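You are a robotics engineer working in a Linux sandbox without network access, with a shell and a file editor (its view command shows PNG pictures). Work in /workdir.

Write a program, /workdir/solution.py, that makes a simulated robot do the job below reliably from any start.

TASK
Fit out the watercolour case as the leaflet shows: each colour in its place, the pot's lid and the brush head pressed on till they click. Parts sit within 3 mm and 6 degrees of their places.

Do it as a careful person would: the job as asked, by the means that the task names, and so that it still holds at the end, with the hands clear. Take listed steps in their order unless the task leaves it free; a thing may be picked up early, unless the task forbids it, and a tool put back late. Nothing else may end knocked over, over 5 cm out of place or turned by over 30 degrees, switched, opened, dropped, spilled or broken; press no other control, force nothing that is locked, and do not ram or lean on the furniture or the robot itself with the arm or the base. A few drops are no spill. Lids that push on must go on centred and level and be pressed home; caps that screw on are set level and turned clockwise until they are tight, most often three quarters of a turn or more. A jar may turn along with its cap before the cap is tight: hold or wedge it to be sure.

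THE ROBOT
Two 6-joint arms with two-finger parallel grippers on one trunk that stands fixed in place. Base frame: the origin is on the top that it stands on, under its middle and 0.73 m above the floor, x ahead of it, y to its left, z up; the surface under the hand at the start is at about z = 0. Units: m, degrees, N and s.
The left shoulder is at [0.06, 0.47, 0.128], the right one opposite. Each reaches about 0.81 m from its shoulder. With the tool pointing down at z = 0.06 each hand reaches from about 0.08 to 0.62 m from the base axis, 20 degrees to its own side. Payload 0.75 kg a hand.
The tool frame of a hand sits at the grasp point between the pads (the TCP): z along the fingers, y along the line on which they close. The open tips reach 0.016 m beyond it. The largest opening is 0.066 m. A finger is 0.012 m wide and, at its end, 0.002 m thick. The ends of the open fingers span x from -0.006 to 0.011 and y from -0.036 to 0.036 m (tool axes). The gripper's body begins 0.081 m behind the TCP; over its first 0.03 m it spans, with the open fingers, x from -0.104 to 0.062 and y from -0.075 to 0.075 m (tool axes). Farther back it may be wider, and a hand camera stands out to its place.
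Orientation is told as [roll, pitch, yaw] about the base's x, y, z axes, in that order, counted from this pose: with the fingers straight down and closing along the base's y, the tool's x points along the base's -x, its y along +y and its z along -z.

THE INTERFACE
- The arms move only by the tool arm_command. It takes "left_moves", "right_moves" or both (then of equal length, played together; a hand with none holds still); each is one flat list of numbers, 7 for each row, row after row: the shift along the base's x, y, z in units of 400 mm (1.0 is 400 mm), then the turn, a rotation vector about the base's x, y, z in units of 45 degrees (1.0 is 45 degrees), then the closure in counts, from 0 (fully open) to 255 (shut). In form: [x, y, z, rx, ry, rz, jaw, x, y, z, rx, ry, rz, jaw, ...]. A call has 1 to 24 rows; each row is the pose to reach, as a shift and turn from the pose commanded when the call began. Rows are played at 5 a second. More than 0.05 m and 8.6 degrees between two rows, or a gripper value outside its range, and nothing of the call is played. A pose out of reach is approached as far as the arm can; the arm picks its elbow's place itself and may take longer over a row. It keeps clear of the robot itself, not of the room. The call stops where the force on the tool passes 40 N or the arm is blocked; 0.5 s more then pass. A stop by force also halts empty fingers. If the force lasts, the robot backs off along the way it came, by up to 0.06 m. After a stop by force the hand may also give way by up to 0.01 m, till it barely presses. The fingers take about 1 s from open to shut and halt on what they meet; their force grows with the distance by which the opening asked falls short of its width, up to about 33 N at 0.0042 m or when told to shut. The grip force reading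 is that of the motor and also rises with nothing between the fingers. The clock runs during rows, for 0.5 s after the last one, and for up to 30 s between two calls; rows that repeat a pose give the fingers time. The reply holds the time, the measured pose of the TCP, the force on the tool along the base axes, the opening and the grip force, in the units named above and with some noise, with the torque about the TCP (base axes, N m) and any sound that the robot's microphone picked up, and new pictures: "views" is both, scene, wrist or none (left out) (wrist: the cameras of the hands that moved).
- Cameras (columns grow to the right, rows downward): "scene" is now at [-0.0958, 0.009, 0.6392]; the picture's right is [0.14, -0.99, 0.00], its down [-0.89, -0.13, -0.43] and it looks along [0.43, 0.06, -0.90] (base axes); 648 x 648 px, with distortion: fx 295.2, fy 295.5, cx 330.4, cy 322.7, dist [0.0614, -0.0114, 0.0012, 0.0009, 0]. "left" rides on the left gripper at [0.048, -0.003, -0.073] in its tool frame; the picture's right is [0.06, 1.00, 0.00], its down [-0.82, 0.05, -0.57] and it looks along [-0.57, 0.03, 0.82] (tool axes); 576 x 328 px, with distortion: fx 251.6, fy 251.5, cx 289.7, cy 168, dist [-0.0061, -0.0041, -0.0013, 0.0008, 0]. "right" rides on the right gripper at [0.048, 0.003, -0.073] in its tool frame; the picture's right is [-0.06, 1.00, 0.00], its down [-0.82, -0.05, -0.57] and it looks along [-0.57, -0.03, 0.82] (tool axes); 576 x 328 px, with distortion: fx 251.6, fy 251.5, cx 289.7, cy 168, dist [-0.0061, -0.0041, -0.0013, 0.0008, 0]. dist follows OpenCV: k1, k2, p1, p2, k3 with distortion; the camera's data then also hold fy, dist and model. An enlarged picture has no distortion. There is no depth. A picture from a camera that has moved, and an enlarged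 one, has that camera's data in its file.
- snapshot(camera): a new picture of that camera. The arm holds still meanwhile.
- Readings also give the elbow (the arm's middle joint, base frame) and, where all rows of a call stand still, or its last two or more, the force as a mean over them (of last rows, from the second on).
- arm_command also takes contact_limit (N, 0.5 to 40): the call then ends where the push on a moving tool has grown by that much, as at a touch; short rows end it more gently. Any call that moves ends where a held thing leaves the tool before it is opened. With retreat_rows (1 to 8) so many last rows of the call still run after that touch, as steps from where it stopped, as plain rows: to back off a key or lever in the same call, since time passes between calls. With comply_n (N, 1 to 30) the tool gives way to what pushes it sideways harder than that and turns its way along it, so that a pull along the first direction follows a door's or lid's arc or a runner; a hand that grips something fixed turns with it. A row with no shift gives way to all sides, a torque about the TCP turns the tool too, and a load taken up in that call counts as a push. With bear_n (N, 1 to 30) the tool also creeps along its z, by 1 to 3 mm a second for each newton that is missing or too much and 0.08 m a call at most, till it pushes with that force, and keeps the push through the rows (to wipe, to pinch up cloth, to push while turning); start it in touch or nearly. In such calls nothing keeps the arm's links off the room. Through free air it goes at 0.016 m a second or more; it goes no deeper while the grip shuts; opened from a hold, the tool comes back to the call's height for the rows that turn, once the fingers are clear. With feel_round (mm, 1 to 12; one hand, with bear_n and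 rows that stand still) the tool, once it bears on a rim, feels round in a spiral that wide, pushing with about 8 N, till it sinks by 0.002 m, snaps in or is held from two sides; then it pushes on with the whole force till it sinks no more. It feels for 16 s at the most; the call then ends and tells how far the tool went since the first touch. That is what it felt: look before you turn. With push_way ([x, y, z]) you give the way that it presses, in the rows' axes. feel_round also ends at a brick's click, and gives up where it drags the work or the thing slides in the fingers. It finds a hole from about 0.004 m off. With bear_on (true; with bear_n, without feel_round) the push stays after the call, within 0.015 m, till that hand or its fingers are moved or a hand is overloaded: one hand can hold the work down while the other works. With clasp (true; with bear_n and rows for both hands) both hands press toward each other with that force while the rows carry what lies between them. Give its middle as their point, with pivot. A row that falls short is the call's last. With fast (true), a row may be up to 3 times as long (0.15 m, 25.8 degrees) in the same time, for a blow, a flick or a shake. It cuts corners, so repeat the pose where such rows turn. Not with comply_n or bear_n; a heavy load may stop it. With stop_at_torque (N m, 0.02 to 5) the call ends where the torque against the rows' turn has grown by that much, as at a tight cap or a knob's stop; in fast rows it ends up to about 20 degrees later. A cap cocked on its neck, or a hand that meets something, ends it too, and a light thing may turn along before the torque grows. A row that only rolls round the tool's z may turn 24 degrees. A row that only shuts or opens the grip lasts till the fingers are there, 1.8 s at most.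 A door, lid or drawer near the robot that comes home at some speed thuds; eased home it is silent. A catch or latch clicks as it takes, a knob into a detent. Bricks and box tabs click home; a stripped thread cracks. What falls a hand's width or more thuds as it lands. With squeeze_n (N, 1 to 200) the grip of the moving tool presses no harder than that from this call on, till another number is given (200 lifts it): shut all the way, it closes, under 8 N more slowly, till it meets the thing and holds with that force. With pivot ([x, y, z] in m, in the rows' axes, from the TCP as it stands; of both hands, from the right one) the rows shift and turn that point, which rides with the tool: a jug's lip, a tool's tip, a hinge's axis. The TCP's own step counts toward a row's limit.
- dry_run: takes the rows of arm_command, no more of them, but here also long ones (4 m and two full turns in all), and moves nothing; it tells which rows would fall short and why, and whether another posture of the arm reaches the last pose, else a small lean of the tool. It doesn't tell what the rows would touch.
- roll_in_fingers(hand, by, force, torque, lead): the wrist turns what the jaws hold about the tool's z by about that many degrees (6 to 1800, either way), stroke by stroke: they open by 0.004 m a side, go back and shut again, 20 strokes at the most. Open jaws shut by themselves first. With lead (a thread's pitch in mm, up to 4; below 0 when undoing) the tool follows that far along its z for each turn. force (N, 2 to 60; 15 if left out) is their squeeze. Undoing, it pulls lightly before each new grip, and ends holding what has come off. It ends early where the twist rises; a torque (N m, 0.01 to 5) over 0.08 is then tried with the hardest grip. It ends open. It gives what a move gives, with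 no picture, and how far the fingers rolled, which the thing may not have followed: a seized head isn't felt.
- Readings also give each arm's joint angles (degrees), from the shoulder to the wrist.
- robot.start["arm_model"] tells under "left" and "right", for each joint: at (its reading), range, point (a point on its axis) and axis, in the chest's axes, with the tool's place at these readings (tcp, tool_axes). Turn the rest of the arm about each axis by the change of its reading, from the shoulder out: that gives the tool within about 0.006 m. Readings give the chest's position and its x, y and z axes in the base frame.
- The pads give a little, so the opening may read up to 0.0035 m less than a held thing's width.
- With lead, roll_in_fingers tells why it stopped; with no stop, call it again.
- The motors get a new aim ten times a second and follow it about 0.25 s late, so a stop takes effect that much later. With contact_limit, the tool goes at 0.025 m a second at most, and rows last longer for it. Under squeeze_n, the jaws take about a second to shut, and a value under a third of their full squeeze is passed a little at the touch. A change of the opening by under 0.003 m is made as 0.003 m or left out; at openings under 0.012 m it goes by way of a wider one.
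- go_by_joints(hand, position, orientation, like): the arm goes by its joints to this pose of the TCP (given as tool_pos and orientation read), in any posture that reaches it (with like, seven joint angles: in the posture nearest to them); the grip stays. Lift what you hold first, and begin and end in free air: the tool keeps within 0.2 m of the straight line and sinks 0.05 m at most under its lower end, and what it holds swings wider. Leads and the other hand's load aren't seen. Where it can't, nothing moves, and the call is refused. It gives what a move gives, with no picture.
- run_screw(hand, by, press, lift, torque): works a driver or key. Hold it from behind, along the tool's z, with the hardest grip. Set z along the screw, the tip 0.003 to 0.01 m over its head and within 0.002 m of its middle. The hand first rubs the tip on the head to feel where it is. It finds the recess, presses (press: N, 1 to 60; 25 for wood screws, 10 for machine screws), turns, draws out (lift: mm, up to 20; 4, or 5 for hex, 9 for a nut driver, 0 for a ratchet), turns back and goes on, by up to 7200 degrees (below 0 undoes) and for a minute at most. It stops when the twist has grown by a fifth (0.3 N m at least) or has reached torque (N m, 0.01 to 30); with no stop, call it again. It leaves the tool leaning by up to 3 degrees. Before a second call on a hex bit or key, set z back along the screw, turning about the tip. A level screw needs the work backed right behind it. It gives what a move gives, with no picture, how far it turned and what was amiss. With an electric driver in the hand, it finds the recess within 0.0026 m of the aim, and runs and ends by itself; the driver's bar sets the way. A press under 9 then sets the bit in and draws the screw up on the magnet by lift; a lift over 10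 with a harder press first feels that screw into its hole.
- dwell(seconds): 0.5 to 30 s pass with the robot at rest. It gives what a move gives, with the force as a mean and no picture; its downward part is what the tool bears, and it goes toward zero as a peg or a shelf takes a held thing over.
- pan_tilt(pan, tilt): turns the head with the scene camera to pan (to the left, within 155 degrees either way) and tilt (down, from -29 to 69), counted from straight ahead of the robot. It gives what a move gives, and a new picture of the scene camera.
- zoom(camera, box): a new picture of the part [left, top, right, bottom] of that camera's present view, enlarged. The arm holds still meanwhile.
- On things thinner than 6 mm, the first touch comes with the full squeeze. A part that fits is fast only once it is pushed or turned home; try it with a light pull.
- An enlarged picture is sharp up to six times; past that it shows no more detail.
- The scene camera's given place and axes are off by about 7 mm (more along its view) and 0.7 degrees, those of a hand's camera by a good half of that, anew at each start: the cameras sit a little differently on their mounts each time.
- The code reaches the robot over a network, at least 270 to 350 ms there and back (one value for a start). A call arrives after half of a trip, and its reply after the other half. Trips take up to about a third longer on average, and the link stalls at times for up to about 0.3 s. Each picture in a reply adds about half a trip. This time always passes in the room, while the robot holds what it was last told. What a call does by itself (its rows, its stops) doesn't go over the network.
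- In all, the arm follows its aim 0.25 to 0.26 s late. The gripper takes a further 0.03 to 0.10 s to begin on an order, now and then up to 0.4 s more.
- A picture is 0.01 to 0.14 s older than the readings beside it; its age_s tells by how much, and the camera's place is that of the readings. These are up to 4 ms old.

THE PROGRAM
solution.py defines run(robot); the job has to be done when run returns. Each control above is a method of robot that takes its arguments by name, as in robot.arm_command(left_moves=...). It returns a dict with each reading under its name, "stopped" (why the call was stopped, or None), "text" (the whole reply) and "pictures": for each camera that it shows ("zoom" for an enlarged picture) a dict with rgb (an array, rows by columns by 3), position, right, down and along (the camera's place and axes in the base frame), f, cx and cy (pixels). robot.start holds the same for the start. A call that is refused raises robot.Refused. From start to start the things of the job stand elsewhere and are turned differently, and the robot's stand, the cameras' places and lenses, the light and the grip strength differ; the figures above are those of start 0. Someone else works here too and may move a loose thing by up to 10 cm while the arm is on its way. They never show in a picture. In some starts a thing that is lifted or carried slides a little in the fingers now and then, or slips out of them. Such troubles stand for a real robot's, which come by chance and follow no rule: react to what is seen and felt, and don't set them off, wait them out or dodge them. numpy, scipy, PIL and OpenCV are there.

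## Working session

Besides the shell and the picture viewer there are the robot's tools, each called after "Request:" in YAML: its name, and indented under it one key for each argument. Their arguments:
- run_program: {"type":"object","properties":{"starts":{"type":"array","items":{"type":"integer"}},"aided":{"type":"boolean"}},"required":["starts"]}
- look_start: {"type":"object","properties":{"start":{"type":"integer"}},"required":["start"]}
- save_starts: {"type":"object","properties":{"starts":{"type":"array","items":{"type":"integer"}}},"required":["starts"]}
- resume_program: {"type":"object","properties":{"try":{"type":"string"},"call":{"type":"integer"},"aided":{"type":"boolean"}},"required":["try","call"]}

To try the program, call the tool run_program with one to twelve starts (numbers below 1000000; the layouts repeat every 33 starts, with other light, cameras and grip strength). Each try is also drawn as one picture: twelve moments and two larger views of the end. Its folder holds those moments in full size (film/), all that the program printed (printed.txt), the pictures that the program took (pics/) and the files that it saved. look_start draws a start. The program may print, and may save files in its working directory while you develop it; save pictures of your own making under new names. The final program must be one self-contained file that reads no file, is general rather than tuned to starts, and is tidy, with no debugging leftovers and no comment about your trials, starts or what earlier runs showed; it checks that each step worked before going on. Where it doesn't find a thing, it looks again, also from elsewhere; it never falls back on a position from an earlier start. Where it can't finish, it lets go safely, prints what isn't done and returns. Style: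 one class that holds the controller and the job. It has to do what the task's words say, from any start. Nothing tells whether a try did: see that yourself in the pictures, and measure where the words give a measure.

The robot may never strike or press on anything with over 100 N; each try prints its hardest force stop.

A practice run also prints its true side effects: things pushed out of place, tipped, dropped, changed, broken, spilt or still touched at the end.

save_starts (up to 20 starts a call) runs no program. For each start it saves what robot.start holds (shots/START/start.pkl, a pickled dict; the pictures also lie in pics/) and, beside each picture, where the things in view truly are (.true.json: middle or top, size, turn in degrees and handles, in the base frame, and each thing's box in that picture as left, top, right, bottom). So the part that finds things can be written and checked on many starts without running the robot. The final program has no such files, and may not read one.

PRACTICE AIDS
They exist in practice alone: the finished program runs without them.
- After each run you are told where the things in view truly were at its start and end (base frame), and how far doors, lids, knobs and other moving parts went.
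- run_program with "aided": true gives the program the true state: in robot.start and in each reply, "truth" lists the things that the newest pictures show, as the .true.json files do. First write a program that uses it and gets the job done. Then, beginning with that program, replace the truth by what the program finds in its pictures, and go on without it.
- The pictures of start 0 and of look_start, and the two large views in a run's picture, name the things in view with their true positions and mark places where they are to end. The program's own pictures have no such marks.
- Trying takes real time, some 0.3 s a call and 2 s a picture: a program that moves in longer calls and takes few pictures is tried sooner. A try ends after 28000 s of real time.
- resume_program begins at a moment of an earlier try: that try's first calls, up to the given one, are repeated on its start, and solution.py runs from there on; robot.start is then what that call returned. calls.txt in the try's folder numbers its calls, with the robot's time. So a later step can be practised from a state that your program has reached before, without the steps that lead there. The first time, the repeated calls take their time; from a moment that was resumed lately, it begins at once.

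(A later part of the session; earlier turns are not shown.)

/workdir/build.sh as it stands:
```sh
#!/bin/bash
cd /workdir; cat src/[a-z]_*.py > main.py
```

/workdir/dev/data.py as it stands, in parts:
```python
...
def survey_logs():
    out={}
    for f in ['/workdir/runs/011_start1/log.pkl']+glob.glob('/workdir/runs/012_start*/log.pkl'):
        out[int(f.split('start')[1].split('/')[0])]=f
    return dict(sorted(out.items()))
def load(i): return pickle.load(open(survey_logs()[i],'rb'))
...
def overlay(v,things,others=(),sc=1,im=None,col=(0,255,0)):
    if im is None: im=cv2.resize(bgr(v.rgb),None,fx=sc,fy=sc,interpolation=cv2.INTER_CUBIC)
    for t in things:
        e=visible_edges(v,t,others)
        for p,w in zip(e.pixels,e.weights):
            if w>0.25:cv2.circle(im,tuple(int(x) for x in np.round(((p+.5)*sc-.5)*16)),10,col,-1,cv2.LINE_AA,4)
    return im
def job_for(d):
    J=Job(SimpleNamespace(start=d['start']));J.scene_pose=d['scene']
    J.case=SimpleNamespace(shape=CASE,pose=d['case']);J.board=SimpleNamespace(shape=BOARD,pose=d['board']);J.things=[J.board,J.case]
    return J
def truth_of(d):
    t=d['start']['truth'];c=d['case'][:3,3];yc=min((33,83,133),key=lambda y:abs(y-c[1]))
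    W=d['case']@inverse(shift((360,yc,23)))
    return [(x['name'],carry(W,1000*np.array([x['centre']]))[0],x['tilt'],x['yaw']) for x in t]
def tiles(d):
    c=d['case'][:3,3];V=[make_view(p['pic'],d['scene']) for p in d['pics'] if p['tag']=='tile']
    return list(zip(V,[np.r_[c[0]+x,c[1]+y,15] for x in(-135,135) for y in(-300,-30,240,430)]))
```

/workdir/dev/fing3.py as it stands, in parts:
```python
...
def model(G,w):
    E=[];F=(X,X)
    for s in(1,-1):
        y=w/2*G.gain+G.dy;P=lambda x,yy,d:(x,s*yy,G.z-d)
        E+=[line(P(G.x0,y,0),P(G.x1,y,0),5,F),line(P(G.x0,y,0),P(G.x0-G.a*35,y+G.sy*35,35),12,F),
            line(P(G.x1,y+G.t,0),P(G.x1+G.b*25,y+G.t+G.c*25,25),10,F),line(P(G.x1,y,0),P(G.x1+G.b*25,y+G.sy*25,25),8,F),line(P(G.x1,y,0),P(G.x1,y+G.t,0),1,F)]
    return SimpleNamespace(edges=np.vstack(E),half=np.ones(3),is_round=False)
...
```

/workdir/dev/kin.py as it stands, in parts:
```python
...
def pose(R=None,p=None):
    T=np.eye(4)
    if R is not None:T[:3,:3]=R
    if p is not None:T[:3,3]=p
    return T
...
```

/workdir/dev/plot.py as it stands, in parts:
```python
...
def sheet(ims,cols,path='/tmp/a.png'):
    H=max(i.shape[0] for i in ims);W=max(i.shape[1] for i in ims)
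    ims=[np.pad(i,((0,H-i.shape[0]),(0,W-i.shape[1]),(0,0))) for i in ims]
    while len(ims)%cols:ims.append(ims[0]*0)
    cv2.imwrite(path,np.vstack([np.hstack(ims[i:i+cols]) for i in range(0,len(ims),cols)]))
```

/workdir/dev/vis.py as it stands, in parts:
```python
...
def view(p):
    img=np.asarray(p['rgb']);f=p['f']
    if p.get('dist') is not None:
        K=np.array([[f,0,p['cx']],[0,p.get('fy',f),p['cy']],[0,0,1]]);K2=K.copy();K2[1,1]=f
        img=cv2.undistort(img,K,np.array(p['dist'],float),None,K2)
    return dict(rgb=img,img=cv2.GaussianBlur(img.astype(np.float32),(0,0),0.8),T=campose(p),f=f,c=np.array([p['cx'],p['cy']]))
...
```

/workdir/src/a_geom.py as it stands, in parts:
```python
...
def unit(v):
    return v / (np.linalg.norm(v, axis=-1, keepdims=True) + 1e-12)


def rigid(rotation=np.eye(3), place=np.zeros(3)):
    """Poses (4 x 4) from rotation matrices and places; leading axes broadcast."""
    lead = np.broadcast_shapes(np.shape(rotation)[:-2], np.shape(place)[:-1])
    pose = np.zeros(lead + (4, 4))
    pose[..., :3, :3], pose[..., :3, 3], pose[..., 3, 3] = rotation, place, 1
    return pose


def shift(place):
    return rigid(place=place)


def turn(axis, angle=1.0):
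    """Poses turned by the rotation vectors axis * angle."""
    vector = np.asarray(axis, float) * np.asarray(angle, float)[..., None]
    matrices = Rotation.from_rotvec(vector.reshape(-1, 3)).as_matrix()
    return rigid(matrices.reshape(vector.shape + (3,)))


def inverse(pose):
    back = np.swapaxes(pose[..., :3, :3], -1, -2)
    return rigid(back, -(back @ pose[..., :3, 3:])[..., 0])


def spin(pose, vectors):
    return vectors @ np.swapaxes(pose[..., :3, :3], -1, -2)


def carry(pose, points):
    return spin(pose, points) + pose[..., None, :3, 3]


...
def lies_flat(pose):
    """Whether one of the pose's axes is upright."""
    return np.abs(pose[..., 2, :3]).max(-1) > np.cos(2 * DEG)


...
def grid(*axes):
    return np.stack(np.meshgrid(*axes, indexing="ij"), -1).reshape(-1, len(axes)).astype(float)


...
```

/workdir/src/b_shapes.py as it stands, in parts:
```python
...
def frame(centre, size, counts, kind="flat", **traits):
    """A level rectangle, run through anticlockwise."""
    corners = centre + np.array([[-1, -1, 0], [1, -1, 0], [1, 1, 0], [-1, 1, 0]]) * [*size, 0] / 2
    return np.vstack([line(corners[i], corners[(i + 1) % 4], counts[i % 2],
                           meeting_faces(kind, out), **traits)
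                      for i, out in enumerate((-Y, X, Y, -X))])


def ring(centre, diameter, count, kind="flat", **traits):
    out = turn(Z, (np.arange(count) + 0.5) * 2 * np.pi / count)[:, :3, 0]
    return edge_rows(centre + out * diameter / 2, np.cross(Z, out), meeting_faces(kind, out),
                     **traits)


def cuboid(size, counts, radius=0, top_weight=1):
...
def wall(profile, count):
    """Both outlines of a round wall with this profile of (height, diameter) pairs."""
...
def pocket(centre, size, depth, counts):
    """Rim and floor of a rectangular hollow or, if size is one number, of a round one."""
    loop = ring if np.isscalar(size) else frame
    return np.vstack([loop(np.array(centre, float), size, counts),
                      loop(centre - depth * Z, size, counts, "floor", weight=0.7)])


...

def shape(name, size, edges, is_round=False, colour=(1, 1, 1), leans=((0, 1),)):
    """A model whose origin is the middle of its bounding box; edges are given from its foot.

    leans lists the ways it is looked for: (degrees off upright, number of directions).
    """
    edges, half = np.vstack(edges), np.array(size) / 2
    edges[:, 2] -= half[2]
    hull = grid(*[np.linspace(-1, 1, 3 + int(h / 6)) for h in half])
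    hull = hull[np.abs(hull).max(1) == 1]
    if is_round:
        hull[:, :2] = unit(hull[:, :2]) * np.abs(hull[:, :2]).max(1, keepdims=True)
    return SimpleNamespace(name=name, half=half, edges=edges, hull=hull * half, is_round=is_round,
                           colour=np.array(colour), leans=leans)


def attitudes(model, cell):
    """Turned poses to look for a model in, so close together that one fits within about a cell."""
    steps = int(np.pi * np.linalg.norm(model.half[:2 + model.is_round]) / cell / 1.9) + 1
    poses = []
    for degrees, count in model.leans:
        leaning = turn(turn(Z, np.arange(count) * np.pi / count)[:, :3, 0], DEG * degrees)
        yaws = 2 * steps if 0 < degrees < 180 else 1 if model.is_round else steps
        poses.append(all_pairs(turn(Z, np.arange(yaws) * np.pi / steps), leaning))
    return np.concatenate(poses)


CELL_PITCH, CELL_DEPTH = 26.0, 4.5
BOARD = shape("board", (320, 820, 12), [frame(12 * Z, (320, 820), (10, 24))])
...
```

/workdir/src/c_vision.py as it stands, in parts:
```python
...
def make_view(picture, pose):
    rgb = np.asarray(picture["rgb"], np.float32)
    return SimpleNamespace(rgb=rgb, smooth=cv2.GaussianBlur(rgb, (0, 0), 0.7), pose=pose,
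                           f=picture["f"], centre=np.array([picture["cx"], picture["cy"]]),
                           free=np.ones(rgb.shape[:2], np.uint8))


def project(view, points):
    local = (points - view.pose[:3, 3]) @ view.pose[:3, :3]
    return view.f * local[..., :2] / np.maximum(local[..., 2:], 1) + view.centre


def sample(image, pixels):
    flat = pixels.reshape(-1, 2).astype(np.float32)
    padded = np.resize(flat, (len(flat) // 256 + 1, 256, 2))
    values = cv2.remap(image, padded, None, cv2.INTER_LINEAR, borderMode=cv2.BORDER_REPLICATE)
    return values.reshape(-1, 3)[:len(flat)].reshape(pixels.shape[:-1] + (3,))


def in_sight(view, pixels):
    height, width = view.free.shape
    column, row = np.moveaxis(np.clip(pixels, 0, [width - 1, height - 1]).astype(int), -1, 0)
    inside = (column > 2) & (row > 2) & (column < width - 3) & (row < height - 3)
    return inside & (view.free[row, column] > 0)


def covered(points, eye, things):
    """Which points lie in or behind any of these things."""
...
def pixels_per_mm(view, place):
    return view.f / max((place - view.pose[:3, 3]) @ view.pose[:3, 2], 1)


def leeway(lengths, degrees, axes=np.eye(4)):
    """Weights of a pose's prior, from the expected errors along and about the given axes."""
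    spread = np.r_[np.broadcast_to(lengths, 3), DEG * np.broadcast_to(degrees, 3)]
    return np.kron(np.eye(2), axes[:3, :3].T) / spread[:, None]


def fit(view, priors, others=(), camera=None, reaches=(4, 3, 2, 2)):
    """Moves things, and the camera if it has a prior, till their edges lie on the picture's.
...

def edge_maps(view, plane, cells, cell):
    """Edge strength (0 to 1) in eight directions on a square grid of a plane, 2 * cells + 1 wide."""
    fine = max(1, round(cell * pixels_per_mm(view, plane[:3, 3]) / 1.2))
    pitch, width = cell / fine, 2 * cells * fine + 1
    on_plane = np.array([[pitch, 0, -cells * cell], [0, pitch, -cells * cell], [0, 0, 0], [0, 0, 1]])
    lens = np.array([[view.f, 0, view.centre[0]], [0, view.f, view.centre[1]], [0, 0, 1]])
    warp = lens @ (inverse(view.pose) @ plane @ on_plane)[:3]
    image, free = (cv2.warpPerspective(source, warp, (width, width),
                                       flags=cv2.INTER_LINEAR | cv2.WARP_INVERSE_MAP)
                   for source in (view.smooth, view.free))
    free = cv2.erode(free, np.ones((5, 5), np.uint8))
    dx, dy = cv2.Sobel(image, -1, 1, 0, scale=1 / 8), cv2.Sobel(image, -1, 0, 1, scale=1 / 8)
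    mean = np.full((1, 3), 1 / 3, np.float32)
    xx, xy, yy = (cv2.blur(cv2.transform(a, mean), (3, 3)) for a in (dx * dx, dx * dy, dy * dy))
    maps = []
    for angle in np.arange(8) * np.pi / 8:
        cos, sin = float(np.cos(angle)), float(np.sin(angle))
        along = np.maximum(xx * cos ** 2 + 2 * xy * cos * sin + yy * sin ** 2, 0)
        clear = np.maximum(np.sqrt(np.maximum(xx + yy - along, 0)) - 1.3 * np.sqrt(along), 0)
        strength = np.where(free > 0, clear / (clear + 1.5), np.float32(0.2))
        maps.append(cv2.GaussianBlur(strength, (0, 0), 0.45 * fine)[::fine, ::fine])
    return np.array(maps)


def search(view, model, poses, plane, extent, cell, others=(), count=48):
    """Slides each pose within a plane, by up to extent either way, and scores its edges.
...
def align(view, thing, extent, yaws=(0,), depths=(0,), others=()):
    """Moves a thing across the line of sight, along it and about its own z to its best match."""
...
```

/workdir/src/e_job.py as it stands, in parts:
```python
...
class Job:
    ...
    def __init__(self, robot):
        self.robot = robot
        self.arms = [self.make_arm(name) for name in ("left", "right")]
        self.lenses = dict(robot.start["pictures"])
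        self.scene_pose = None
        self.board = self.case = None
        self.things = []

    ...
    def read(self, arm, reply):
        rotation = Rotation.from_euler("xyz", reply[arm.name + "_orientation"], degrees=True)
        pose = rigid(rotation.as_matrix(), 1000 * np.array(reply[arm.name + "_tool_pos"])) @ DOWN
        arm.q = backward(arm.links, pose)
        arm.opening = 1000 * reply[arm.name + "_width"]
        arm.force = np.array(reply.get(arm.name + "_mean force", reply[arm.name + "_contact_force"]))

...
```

```bash
cd /workdir && python3 - <<'E'
import re
s=open('src/b_shapes.py').read()
old=s[s.index('def shape(name'):s.index('def attitudes')]
new='''def patch(centre, u, v, colour):
    """A row of a skin table: a face's middle, its half sides, and its colour (white is 1)."""
    return np.r_[centre, u, v, np.broadcast_to(colour, 3)]


def box_skin(size, inset, colour, top_colour):
    half, rows = np.array(size) / 2, []
    for i, sign in grid(range(3), (1, -1)).astype(int):
        u, v = (np.eye(3)[(i + k) % 3] * (half - inset) for k in (1, 2))
        rows.append(patch(half[2] * Z + sign * np.eye(3)[i] * half, u, sign * v,
                          top_colour if i == 2 and sign > 0 else colour))
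    return rows


def round_skin(low, high, diameter, colour):
    return [patch((low + high) / 2 * Z + out * diameter / 2, np.cross(Z, out) * diameter / 16,
                  (high - low) / 2 * Z, colour)
            for out in turn(Z, np.arange(12) * np.pi / 6)[:, :3, 0]]


def shape(name, size, edges, skin=np.zeros((0, 12)), is_round=False, leans=((0, 1),)):
    """A model whose origin is the middle of its bounding box; its tables start from its foot.

    leans lists the ways it is looked for: (degrees off upright, number of directions).
    """
    edges, skin, half = np.vstack(edges), np.array(skin, float), np.array(size) / 2
    edges[:, 2] -= half[2]
    skin[:, 2] -= half[2]
    hull = grid(*[np.linspace(-1, 1, 3 + int(h / 4)) for h in half])
    hull = hull[np.abs(hull).max(1) == 1]
    if is_round:
        hull[:, :2] = unit(hull[:, :2]) * np.abs(hull[:, :2]).max(1, keepdims=True)
    return SimpleNamespace(name=name, half=half, edges=edges, skin=skin, hull=hull * half,
                           is_round=is_round, leans=leans)


'''
s=s.replace(old,new)
old=s[s.index('CELL_PITCH, CELL_DEPTH'):]
new='''PAINTS = {"yellow": (0.95, 0.80, 0.12), "orange": (0.94, 0.45, 0.14), "red": (0.81, 0.21, 0.19),
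          "pink": (0.92, 0.46, 0.65), "purple": (0.41, 0.24, 0.59), "blue": (0.17, 0.29, 0.70),
          "teal": (0.14, 0.60, 0.60), "green": (0.23, 0.55, 0.20), "beige": (0.85, 0.71, 0.52),
          "brown": (0.41, 0.25, 0.17), "grey": (0.55, 0.57, 0.60), "black": (0.18, 0.19, 0.19)}
ANY_PAINT, WOOD, SLATE = -1, np.array([0.55, 0.39, 0.295]), np.array([0.41, 0.47, 0.49])
CELL_PITCH, CELL_DEPTH = 26.0, 4.5

BOARD = shape("board", (320, 820, 12), [frame(12 * Z, (320, 820), (10, 24))])
CASE = shape("case", (189.8, 271.5, 22), [
    cuboid((189.8, 271.5, 22), (20, 28, 1)),
    pocket((60.8, 38.2, 22), (40, 168.6), 4.7, (6, 22)),
    pocket((0.7, 38.2, 22), (40, 168.6), 4.7, (6, 22)),
    pocket((-57.7, 88.5, 22), 51.6, 6.2, 28),
    pocket((-57.8, 12.1, 22), (34.2, 52.3), 7, (6, 9)),
    pocket((52.7, -92.5, 22), 43.1, 11.5, 28),
    ring((-42.6, -92.6, 22), 12.6, 14),
    frame((-77.6, -85.6, 22), (14.3, 50.5), (3, 8))])
PAN = shape("pan", (20, 31, 14), [
    cuboid((20, 31, 13.6), (6, 9, 4), radius=1.2, top_weight=0.5),
    frame(14 * Z, (17.8, 28.7), (6, 9), polarity=1)],
    box_skin((20, 31, 14), 2.8, 1, ANY_PAINT),
    leans=((0, 1), (16, 4), (32, 6), (48, 6), (68, 4), (90, 2), (120, 2), (180, 1)))
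CARRIER = shape("carrier", (166, 38, 12), [
    cuboid((166, 38, 12), (28, 8, 2)),
    *[pocket(((i - 2.5) * CELL_PITCH, 0, 12), (21.6, 32.8), CELL_DEPTH, (3, 4)) for i in range(6)]],
    [patch(((i - 2.5) * 28, 0, 12), 10 * X, 14 * Y, 0.8) for i in range(6)],
    leans=((0, 1), (4.5, 2), (9, 4), (14, 4), (22, 1)))
DISH = shape("dish", (50, 50, 18), [
    ring(18 * Z, 50, 32, "top"), pocket((0, 0, 18), 43.9, 14, 32), ring(0 * Z, 50, 32, "foot"),
    wall([(0, 50), (18, 50)], 3)],
    [patch(4 * Z, 8 * X, 8 * Y, 0.95), *round_skin(3, 15, 50, 1)],
    True, ((0, 1), (12, 1), (24, 1), (36, 1)))
BLOCK = shape("block", (50, 32, 22), [cuboid((50, 32, 22), (12, 8, 5), radius=3.1)],
              box_skin((50, 32, 22), 4, (0.6, 0.8, 0.92), (0.5, 0.75, 0.92)),
              leans=((0, 1), (14, 4), (28, 6), (42, 4), (90, 2)))
POT = shape("pot", (42, 42, 45), [
    ring(45 * Z, 35, 28, "top"), ring(45 * Z, 31, 28, polarity=1),
    ring(2 * Z, 38, 28, "foot", radius=2), wall([(3, 42), (30, 42)], 7)],
    round_skin(5, 28, 42, 1),
    True, ((0, 1), (10, 1), (20, 1), (30, 1), (40, 1), (75, 1), (90, 1), (105, 1)))
LID = shape("lid", (41, 41, 12), [
    ring(11 * Z, 39, 36, "top", radius=1), ring(0 * Z, 41, 36, "foot"),
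    wall([(0, 41), (11, 41)], 3)],
    [patch(12 * Z, 12.5 * X, 12.5 * Y, (0.26, 0.42, 0.8))],
    True, ((0, 1), (14, 1), (28, 1), (42, 1)))
HANDLE = shape("handle", (12, 12, 81), [
    wall([(0, 12), (70, 12)], 16), ring(70 * Z, 12, 14, "top"), ring(0 * Z, 12, 12, "foot"),
    wall([(71, 6), (80, 6)], 3), ring(81 * Z, 3.8, 6, "top")],
    round_skin(18, 66, 11, (0.75, 0.56, 0.12)), True, ((0, 1), (5, 1), (90, 1)))
HEAD = shape("head", (12, 12, 57.6), [
    wall([(0, 12), (17.6, 12), (32.7, 7.7)], 5), ring(0 * Z, 12, 16, "foot"),
    wall([(32.7, 7.7), (38.7, 8.4), (44.7, 7), (50.7, 4.4), (57.6, 0.6)], 2)],
    [*round_skin(3, 24, 10, 0.2), *round_skin(36, 48, 6, (0.66, 0.47, 0.35))],
    True, ((0, 1), (90, 1)))
STAND = shape("stand", (40, 40, 15.5), [cuboid((40, 40, 15.5), (8, 8, 2)), ring(15.5 * Z, 14, 12)],
              box_skin((40, 40, 15.5), 3, (0.88, 0.75, 0.55), (0.88, 0.75, 0.55)))
'''
s=s.replace(old,new)
open('src/b_shapes.py','w').write(s)

s=open('src/c_vision.py').read()
s=s.replace('''def edge_maps(''','''def colour_fit(view, model, poses, others=()):
    """How well (0 to 1) the picture has the model's colours at each pose, for each of the paints."""
    eye, skin = view.pose[:3, 3], model.skin
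    spots = skin[:, None, :3] + grid(*[np.linspace(-1, 1, 4)] * 2) @ skin[:, 3:9].reshape(-1, 2, 3)
    points = carry(poses, spots.reshape(-1, 3)).reshape(-1, *spots.shape)
    normals = spin(poses, np.cross(skin[:, 3:6], skin[:, 6:9]))
    pixels = project(view, points)
    facing = (unit(eye - points) * unit(normals)[:, :, None]).sum(-1)
    weights = ((facing - 0.2).clip(0) * np.linalg.norm(normals, axis=-1, keepdims=True)
               * in_sight(view, pixels) * ~covered(points, eye, others))
    painted = skin[:, 9:] == ANY_PAINT
    paints = np.array(list(PAINTS.values()))[:len(PAINTS) if painted.any() else 1]
    colours = np.where(painted, paints[:, None], skin[:, 9:])[:, None, :, None]
    seen = sample(view.smooth, pixels) / view.white
    level = (seen * unit(colours)).sum(-1)
    hue_error = np.sqrt(((seen ** 2).sum(-1) - level ** 2).clip(0)) / (0.05 + 0.06 * level)
    upness, full = unit(normals)[..., 2:].clip(0), np.linalg.norm(colours, axis=-1)
    mean = (level * weights).sum(-1, keepdims=True) / (weights.sum(-1, keepdims=True) + 1e-9)
    mean = np.clip(mean, (0.25 + 0.45 * upness ** 2) * full, 1.3 * full)
    level_error = (level - mean) / (0.04 + mean * (0.3 - 0.22 * np.maximum(upness, painted[:, :1])))
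    agreement = 1 / (1 + (hue_error ** 2 + level_error ** 2) ** 2 / 4)
    return ((agreement * weights).sum((2, 3)) / (weights.sum((1, 2)) + 1e-3)).T


def edge_maps(''')
s=s.replace("free=np.ones(rgb.shape[:2], np.uint8))","free=np.ones(rgb.shape[:2], np.uint8), white=None)")
open('src/c_vision.py','w').write(s)
E
cat > src/f_detect.py <<'E'

    # ------------------------------------------------------------ finding parts

    def ground(self, points, margin=0.0):
        """Height of the table, the board or the case under these points."""
        height = np.zeros(points.shape[:-1])
        for thing in self.board, self.case:
            local = spin(inverse(thing.pose), points - thing.pose[:3, 3])
            over = (np.abs(local[..., :2]) < thing.shape.half[:2] + margin).all(-1)
            height[over] = thing.pose[2, 3] + thing.shape.half[2]
        return height

    def balance(self, view, camera):
        """Works out how white looks in a view; the first one of a camera has to show the case."""
        if camera not in self.casts:
            top = carry(self.case.pose, grid((-88, -25, 30, 88), np.arange(-125, 126, 10), [11]))
            pixels = project(view, top)
            cast = np.median(sample(view.smooth, pixels[in_sight(view, pixels)]), 0) / WOOD
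            self.casts[camera] = cast / cast.mean()
        pixels = grid(*[np.linspace(5, size - 5, 16) for size in view.free.shape[::-1]])
        pixels = pixels[in_sight(view, pixels)]
        rays = spin(view.pose, np.column_stack([(pixels - view.centre) / view.f, np.ones(len(pixels))]))
        height = self.ground(view.pose[:3, 3] + rays * (12 - view.pose[2, 3]) / rays[:, 2:])
        colours = np.array([np.ones(3), SLATE, WOOD])[np.digitize(height, (6, 20))]
        ratios = sample(view.smooth, pixels) / self.casts[camera] / colours
        level = ratios.mean(1)
        plain = np.argsort(ratios.std(1) / (level + 1e-9))[:len(level) * 2 // 3]
        view.white = self.casts[camera] * np.percentile(level[plain], 60)
        return view

    def settle(self, view, thing):
        """Slides a thing along its line of sight to where it rests best; returns the misfit."""
        place = thing.pose[:3, 3]
        ray = place - view.pose[:3, 3]
        hull = spin(thing.pose, thing.shape.hull)
        lows = np.arange(0, 35.0)
        places = place + np.outer((lows - hull[:, 2].min() - place[2]) / ray[2], ray)
        points = places[:, None] + hull
        sunk = (self.ground(points, -2) - points[..., 2]).max(1).clip(0)
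        if lies_flat(thing.pose):
            misfit = sunk + (lows - self.ground(places, 1)).clip(0)
        else:
            clear = points[..., 2] - self.ground(points, 2)
            lowest = np.argmin(hull[:, 2])
            beyond = hull[:, :2] @ unit(hull[lowest, :2]) < 1.5
            misfit = sunk + clear.min(1).clip(0) + 0.3 * clear[:, beyond].min(1).clip(0)
        thing.pose = rigid(thing.pose[:3, :3], places[misfit.argmin()])
        return misfit.min()

    def candidates(self, view, model, centre, extent, others):
        """Rough poses at which the picture may show this model: a few for each likely spot."""
        cell = 3.0 if model is CARRIER else 2.0
        poses = attitudes(model, cell)
        upright = poses[:, 2, 2] > 0.999
        blocks = int(np.ceil(extent * max(model.half[2], 7) / view.pose[2, 3] / cell / 0.9))
        spots = []
        for offset in grid(*[(np.arange(blocks) * 2 + 1 - blocks) * extent / blocks] * 2):
            middle = np.r_[centre[:2] + offset, 8 + model.half[2]]
            scores, shifts = search(view, model, shift(middle) @ poses, shift(middle),
                                    extent / blocks + cell, cell, others)
            best = np.maximum(scores.max(0), 1.1 * scores[upright].max(0))
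            for i, j in np.argwhere((best == cv2.dilate(best, np.ones((7, 7)))) & (best > 0.3)):
                near = np.s_[max(i - 3, 0):i + 4, max(j - 3, 0):j + 4]
                local = scores[(slice(None), *near)].reshape(len(poses), -1)
                merit = local.max(1) * (1 + 0.1 * upright)
                top = np.argsort(-merit)[:24]
                rough = shift(middle + shifts[near].reshape(-1, 3)[local[top].argmax(1)]) @ poses[top]
                merit = merit[top] * colour_fit(view, model, rough, others).max(1)
                order = np.argsort(-merit)[:4]
                spots.append((merit.max(), rough[order[merit[order] > 0.8 * merit.max()]]))
        return [rough for merit, rough in sorted(spots, key=lambda spot: -spot[0]) if merit > 0.2]

    def examine(self, view, model, pose, others):
        """Refines a rough pose, and rates (.score) how well the picture shows the model there."""
        thing = SimpleNamespace(shape=model, pose=pose)
        prior = leeway((5, 5, 0.3), (0.5, 0.5, 10)) if lies_flat(pose) else leeway((5, 5, 1), 10)
        scale = pixels_per_mm(view, pose[:3, 3])
        self.settle(view, thing)
        align(view, thing, 2.5, others=others)
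        fit(view, [(thing, prior)], others, reaches=(round(1.5 + scale), 3, 2))
        misfit = self.settle(view, thing)
        fit(view, [(thing, prior)], others, reaches=(2, 2))
        thing.paints = colour_fit(view, model, thing.pose[None], others)[0]
        thing.misfit = misfit
        thing.score = (thing.match * thing.paints.max() * min(1, thing.share + 0.3) - 0.03 * misfit
                       + 0.05 * (thing.pose[2, 2] > 0.999))
        return thing
E
sed -i 's/        self.scene_pose = None/        self.scene_pose = None\n        self.casts = {}/' src/e_job.py; ./build.sh
cd dev; cat > det1.py <<'E'
from data import *
import time
out={}
for i in [int(a) for a in sys.argv[1:]]:
    d=load(i);J=job_for(d);R=[];T={}
    J.balance(make_view([p for p in d['pics'] if p['tag']=='case'][-1]['pic'],d['scene']),'scene')
    for k,(v,c) in enumerate(tiles(d)):
        J.balance(v,'scene')
        for m in(PAN,CARRIER,DISH,BLOCK,POT,LID,HANDLE,HEAD,STAND):
            t0=time.time();C=J.candidates(v,m,c,135,[]);t1=time.time()
            C=[p for p in C if not(p[0,0,3]-d['case'][0,3]>190 and abs(p[0,1,3]-d['case'][1,3])<225)]
            for P in C[:30 if m is PAN else 3]:
                t=max([J.examine(v,m,p,J.things) for p in P],key=lambda t:t.score);t.tile=k;t.name=m.name;t.shape=None;R.append(t)
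            T[m.name]=T.get(m.name,0)+np.array([t1-t0,time.time()-t1,len(C)])
    print(i,sum(T.values()),T['pan']);pickle.dump(R,open(f'/tmp/det{i}.pkl','wb'))
E
cat > det2.py <<'E'
from data import *
M={m.name:m for m in(PAN,CARRIER,DISH,BLOCK,POT,LID,HANDLE,HEAD,STAND)}
ims=[];TT={};FF={}
for i in survey_logs():
    d=load(i);R=pickle.load(open(f'/tmp/det{i}.pkl','rb'));tr=truth_of(d);V=tiles(d)
    kind=lambda n:'carrier' if 'carrier' in n else 'pan' if 'pan' in n else n.split()[-1]
    for n,p,tilt,yaw in tr:
        C=[t for t in R if t.name==kind(n) and np.linalg.norm(t.pose[:3,3]-p)<18]
        if not C:print(i,n,'MISSING',tilt);continue
        t=max(C,key=lambda t:t.score);e=t.pose[:3,3]-p;tl=np.degrees(np.arccos(t.pose[2,2]))
        TT.setdefault(kind(n),[]).append([t.score,t.match,*e])
        cn=list(PAINTS)[t.paints.argmax()] if t.name=='pan' else ''
        if t.score<.55 or np.abs(e).max()>2 or abs(tl-tilt)>4 or cn not in n:print(i,n,'s%.2f m%.2f c%.2f mis%.1f'%(t.score,t.match,t.paints.max(),t.misfit),e,tilt,round(tl),cn)
    big=[SimpleNamespace(shape=M[t.name],pose=t.pose) for t in R if t.name!='pan' and t.score>.45]
    for t in R:
        if t.name=='pan' and covered(t.pose[None,:3,3]-5*Z,d['scene'][:3,3],big)[0]:continue
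        if t.name in('pan','carrier','dish','block') and not any(kind(n)==t.name and np.linalg.norm(t.pose[:3,3]-p)<18 for n,p,_,_ in tr):FF.setdefault(t.name,[]).append((round(t.score,2),i,*(t.pose[:2,3]-d['case'][:2,3]).round().tolist()))
    print(i,[(n,[round(float(t.score),2) for t in sorted([t for t in R if t.name==n],key=lambda t:-t.score)[:3]]) for n in('pot','lid','handle','head','stand')])
for k in TT:
    a=np.array(TT[k]);print(k,a.min(0)[:2],np.median(a,0),a.std(0));print([tuple(map(float,x)) for x in sorted(FF.get(k,[]))[::-1][:8]])
E
export OMP_NUM_THREADS=1 OPENBLAS_NUM_THREADS=1; (python3 det1.py 1 2 3 4 5 6 & python3 det1.py 7 8 9 10 11 33; wait); python3 det2.py
```

```text
7 [  15.72    9.13 2081.  ] [  2.89   5.43 728.  ]
8 [  15.57    9.42 2006.  ] [  2.65   5.58 679.  ]
9 [  15.85    9.69 1908.  ] [  2.6    5.65 720.  ]
10 [  15.16    8.98 2049.  ] [  2.43   5.25 688.  ]
11 [  15.7     9.32 1935.  ] [  2.74   5.57 713.  ]
33 [  15.26    9.47 1989.  ] [  2.71   5.44 702.  ]
1 [  15.78    9.11 1990.  ] [  2.96   5.6  727.  ]
2 [  16.61   10.23 2181.  ] [  2.67   5.85 742.  ]
3 [  16.11    9.44 1971.  ] [  2.61   5.43 710.  ]
4 [  16.4     9.36 2024.  ] [  2.67   5.46 710.  ]
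5 [  16.31    9.09 2129.  ] [  2.64   5.52 696.  ]
6 [  15.35    9.21 2129.  ] [  2.48   5.59 713.  ]
1 grey paint pan s0.83 m0.87 c1.00 mis1.3 [-4.61 -2.22 10.57] 0 42 yellow
1 [('pot', [0.84, 0.56, 0.55]), ('lid', [0.94, 0.23, 0.04]), ('handle', [0.68, 0.67, 0.53]), ('head', [0.95, 0.94, 0.46]), ('stand', [0.5, 0.31, 0.3])]
2 pan carrier s0.48 m0.89 c0.54 mis0.0 [ 0.39  0.16 -0.18] 8 8 
2 pan carrier s0.43 m0.56 c0.68 mis0.0 [-1.27  0.66  0.39] 0 0 
2 orange paint pan s0.81 m0.83 c0.98 mis0.0 [0.04 0.47 0.88] 43 45 yellow
2 red paint pan s0.68 m0.68 c1.00 mis0.0 [-1.06  0.25  1.28] 46 42 yellow
2 blotting block s0.82 m0.85 c1.00 mis1.2 [-0.05  1.    2.42] 16 18 
2 [('pot', [0.89, 0.53, 0.52]), ('lid', [0.79, 0.2, 0.19]), ('handle', [0.64, 0.6, 0.48]), ('head', [0.99, 0.99, 0.41]), ('stand', [0.49, 0.34, 0.33])]
3 pan carrier s0.41 m0.67 c0.64 mis0.7 [-4.56  2.82  2.21] 7 10 
3 pan carrier s0.51 m0.82 c0.56 mis0.0 [0.19 0.69 0.26] 0 0 
3 [('pot', [0.8, 0.54, 0.54]), ('lid', [0.81, 0.29, 0.29]), ('handle', [0.68, 0.67, 0.67]), ('head', [0.98, 0.98, 0.41]), ('stand', [0.58, 0.31, 0.26])]
4 pan carrier s0.49 m0.62 c0.79 mis0.0 [-3.71  1.52  2.1 ] 0 6 
4 beige paint pan s0.55 m0.50 c0.99 mis0.0 [-0.24  0.92 -0.  ] 0 0 beige
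4 [('pot', [0.8, 0.5, 0.5]), ('lid', [0.68, 0.3, 0.23]), ('handle', [0.67, 0.65, 0.64]), ('head', [1.0, 0.99, 0.46]), ('stand', [0.51, 0.32, 0.28])]
5 yellow paint pan s0.71 m0.72 c0.98 mis0.0 [-5.45 -4.39  3.2 ] 36 49 yellow
5 red paint pan s0.87 m0.88 c0.99 mis0.0 [-0.28  0.84 -0.5 ] 90 90 yellow
5 blue paint pan s0.72 m0.73 c0.99 mis0.0 [0.39 0.75 0.01] 90 90 yellow
5 grey paint pan s0.82 m0.83 c1.00 mis0.0 [-0.37  0.27  0.02] 0 180 yellow
5 [('pot', [0.92, 0.48, 0.48]), ('lid', [0.92]), ('handle', [0.67, 0.4, 0.33]), ('head', [0.95, 0.95, 0.49]), ('stand', [0.56, 0.34, 0.3])]
6 pan carrier MISSING 12
6 grey paint pan s0.78 m0.79 c0.99 mis0.0 [0.05 0.96 0.01] 0 180 yellow
6 [('pot', [0.92, 0.91, 0.57]), ('lid', [0.91]), ('handle', [0.69, 0.5, 0.41]), ('head', [0.95, 0.95, 0.44]), ('stand', [0.54, 0.33, 0.32])]
7 pan carrier MISSING 6
7 blue paint pan MISSING 0
7 brown paint pan s0.69 m0.80 c0.86 mis0.0 [-1.37 -0.29  3.65] 36 51 brown
7 grey paint pan s0.82 m0.85 c0.97 mis0.0 [-0.15  0.74  0.01] 0 180 yellow
7 blotting block s0.78 m0.86 c0.94 mis1.2 [-1.7   0.25  4.39] 16 32 
7 [('pot', [0.9, 0.9, 0.52]), ('lid', [0.94, 0.32, 0.06]), ('handle', [0.7, 0.62, 0.46]), ('head', [0.98, 0.98, 0.46]), ('stand', [0.5, 0.3, 0.29])]
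8 pan carrier MISSING 5
8 purple paint pan s0.73 m0.75 c0.99 mis0.6 [-1.01  0.92  1.93] 0 6 purple
8 beige paint pan s0.62 m0.63 c1.00 mis0.1 [-0.27  0.44  0.84] 0 4 beige
8 [('pot', [0.83, 0.56, 0.55]), ('lid', [0.85, 0.15]), ('handle', [0.67, 0.47, 0.46]), ('head', [0.96, 0.96, 0.41]), ('stand', [0.53, 0.35, 0.31])]
9 pan carrier MISSING 0
9 orange paint pan s0.66 m0.66 c1.00 mis0.0 [-2.67 -3.36  1.71] 39 47 yellow
9 grey paint pan s0.90 m0.91 c1.00 mis0.2 [-0.22  0.73  5.86] 0 61 yellow
9 black paint pan s0.73 m0.79 c0.96 mis0.7 [3.18 6.53 7.19] 90 46 yellow
9 [('pot', [0.91, 0.61, 0.55]), ('lid', [0.89, 0.36, 0.36]), ('handle', [0.67, 0.63, 0.55]), ('head', [1.0, 1.0, 0.49]), ('stand', [0.5, 0.34, 0.29])]
10 grey paint pan s0.77 m0.78 c0.99 mis0.0 [-0.57  0.24  0.01] 0 180 yellow
10 [('pot', [0.95, 0.93, 0.56]), ('lid', [0.86, 0.25, 0.24]), ('handle', [0.73, 0.46, 0.4]), ('head', [0.98, 0.98, 0.41]), ('stand', [0.58, 0.29, 0.29])]
11 pan carrier s0.55 m0.80 c0.62 mis0.0 [0.26 0.39 0.15] 0 0 
11 teal paint pan s0.68 m0.72 c0.96 mis0.2 [-2.31  1.72  3.18] 0 17 teal
11 [('pot', [0.81, 0.49, 0.47]), ('lid', [0.85]), ('handle', [0.69, 0.68, 0.51]), ('head', [0.94, 0.94, 0.42]), ('stand', [0.5, 0.31, 0.25])]
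33 pan carrier s0.46 m0.91 c0.51 mis0.1 [-0.01  0.77  0.08] 21 22 
33 brown paint pan s0.70 m0.77 c0.90 mis0.0 [-0.87 -2.66  3.33] 33 43 beige
33 grey paint pan s0.71 m0.72 c0.99 mis0.0 [0.09 1.19 0.  ] 90 90 yellow
33 [('pot', [0.7, 0.7, 0.63]), ('lid', [0.93, 0.24, 0.21]), ('handle', [0.66, 0.48, 0.48]), ('head', [0.98, 0.98, 0.39]), ('stand', [0.51, 0.3, 0.29])]
carrier [0.41 0.56] [0.57 0.8  0.15 0.41 0.17] [0.08 0.09 1.32 0.65 0.63]
[(0.58, 33.0, 151.0, -130.0), (0.54, 9.0, 14.0, -208.0), (0.53, 33.0, 152.0, -182.0), (0.51, 10.0, 46.0, -292.0), (0.51, 6.0, 49.0, -291.0), (0.51, 5.0, 46.0, -292.0), (0.51, 1.0, 104.0, -309.0), (0.47, 8.0, 45.0, -292.0)]
pan [0.55 0.5 ] [ 0.75  0.73 -0.28  0.5   0.03] [0.08 0.09 0.74 0.9  1.3 ]
[(0.9, 7.0, 167.0, 412.0), (0.79, 8.0, 32.0, -249.0), (0.78, 8.0, 32.0, -274.0), (0.76, 9.0, 163.0, -168.0), (0.76, 5.0, 104.0, -246.0), (0.76, 3.0, 121.0, -282.0), (0.75, 9.0, 164.0, -154.0), (0.75, 2.0, 186.0, -115.0)]
dish [0.78 0.76] [0.83 0.81 0.3  0.43 0.03] [0.04 0.03 0.15 0.26 0.19]
[(0.51, 4.0, 185.0, -324.0), (0.51, 4.0, 173.0, -346.0), (0.49, 4.0, 154.0, -360.0), (0.46, 33.0, 162.0, -137.0), (0.44, 33.0, 162.0, -179.0), (0.44, 33.0, 159.0, -107.0), (0.44, 9.0, 236.0, -267.0), (0.44, 5.0, 158.0, 120.0)]
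block [0.74 0.69] [ 0.88  0.86 -0.    0.53  0.47] [0.06 0.06 0.61 0.3  1.27]
[(0.48, 9.0, 117.0, -240.0), (0.46, 5.0, 120.0, 366.0), (0.45, 33.0, 107.0, -107.0), (0.44, 33.0, 105.0, -98.0), (0.44, 9.0, 119.0, -113.0), (0.44, 5.0, 115.0, 361.0), (0.43, 11.0, 64.0, -280.0), (0.43, 7.0, 127.0, -203.0)]
```

```bash
cd /workdir/dev && cat > det3.py <<'E'
from data import *
M={m.name:m for m in(PAN,CARRIER,DISH,BLOCK,POT,LID,HANDLE,HEAD,STAND)}
ims=[]
kind=lambda n:'carrier' if 'carrier' in n else 'pan' if 'pan' in n else n.split()[-1]
for a in sys.argv[1:]:
    i,key=a.split(':');i=int(i)
    d=load(i);tr=truth_of(d);V=tiles(d);R=pickle.load(open(f'/tmp/det{i}.pkl','rb'))
    for n,p,tilt,yaw in tr:
        if key not in n:continue
        C=[t for t in R if t.name==kind(n) and np.linalg.norm(t.pose[:3,3]-p)<(40 if 'carr' in n else 25)]
        v,c=min(V,key=lambda a:np.abs(a[1]-p)[:2].max());sc=1.3 if 'carr' in n else 4
        if C:
            t=max(C,key=lambda t:t.score);t.shape=M[t.name];v=V[t.tile][0];im=overlay(v,[t],sc=sc)
            print(i,n,p-d['case'][:3,3]*[1,1,0],tilt,yaw,t.pose[:3,3]-p,round(t.score,2),round(t.match,2),t.pose[2,:3])
        else:im=overlay(v,[],sc=sc);print(i,n,p-d['case'][:3,3]*[1,1,0],tilt,yaw)
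        uv=(project(v,p)+.5)*sc-.5;im=cv2.getRectSubPix(im,(300,300),tuple(map(float,uv)))
        cv2.putText(im,f'{i} {n[:6]} {tilt}',(2,12),0,.45,(0,0,255));ims.append(im)
sheet(ims,5)
E
python3 det3.py 6:carr 7:carr 8:carr 9:carr 7:blue 5:yellow 9:black 9:orange 7:brown 33:brown 11:teal
```

```text
6 pan carrier [ 165.93 -321.51   18.01] 12 120.0
6 pan carrier [  49.05 -265.28   18.  ] 0 -90.0 [-0.07  0.48  0.38] 0.61 0.79 [ 0. -0.  1.]
7 pan carrier [ 185.34 -336.72   15.01] 6 -169.0
7 pan carrier [  46.85 -265.68   18.01] 0 -90.0 [0.23 0.4  0.05] 0.58 0.85 [ 0. -0.  1.]
8 pan carrier [ 208.58 -281.31   14.01] 5 25.0
8 pan carrier [  44.6  -266.07   18.  ] 0 -90.0 [0.12 0.21 0.1 ] 0.61 0.8 [ 0.   -0.01  1.  ]
9 pan carrier [ 247.68 -299.93    6.01] 0 -89.0
9 pan carrier [  38.32 -216.3    18.  ] 0 -17.0 [0.53 1.6  0.16] 0.56 0.66 [-0.    0.01  1.  ]
7 blue paint pan [156.21 402.09  19.  ] 0 -5.0 [ 11.04   9.41 -11.92] 0.9 0.85 [0.   0.01 1.  ]
5 yellow paint pan [-40.41 415.87  14.99] 36 42.0 [-5.45 -4.39  3.2 ] 0.71 0.72 [-0.51  0.56  0.66]
9 black paint pan [-60.7  426.48   9.99] 90 111.0 [3.18 6.53 7.19] 0.73 0.79 [0.16 0.7  0.7 ]
9 orange paint pan [ 20.22 415.86  15.  ] 39 49.0 [-2.67 -3.36  1.71] 0.66 0.66 [0.06 0.73 0.68]
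7 brown paint pan [-167.59   83.84   14.99] 36 -135.0 [-1.37 -0.29  3.65] 0.69 0.8 [-0.45  0.64  0.63]
33 brown paint pan [102.4  419.39  14.  ] 33 -58.0 [-0.87 -2.66  3.33] 0.7 0.77 [-0.19  0.65  0.73]
11 teal paint pan [-194.09   89.98    6.99] 0 105.0 [-2.31  1.72  3.18] 0.68 0.72 [-0.29 -0.02  0.96]
```

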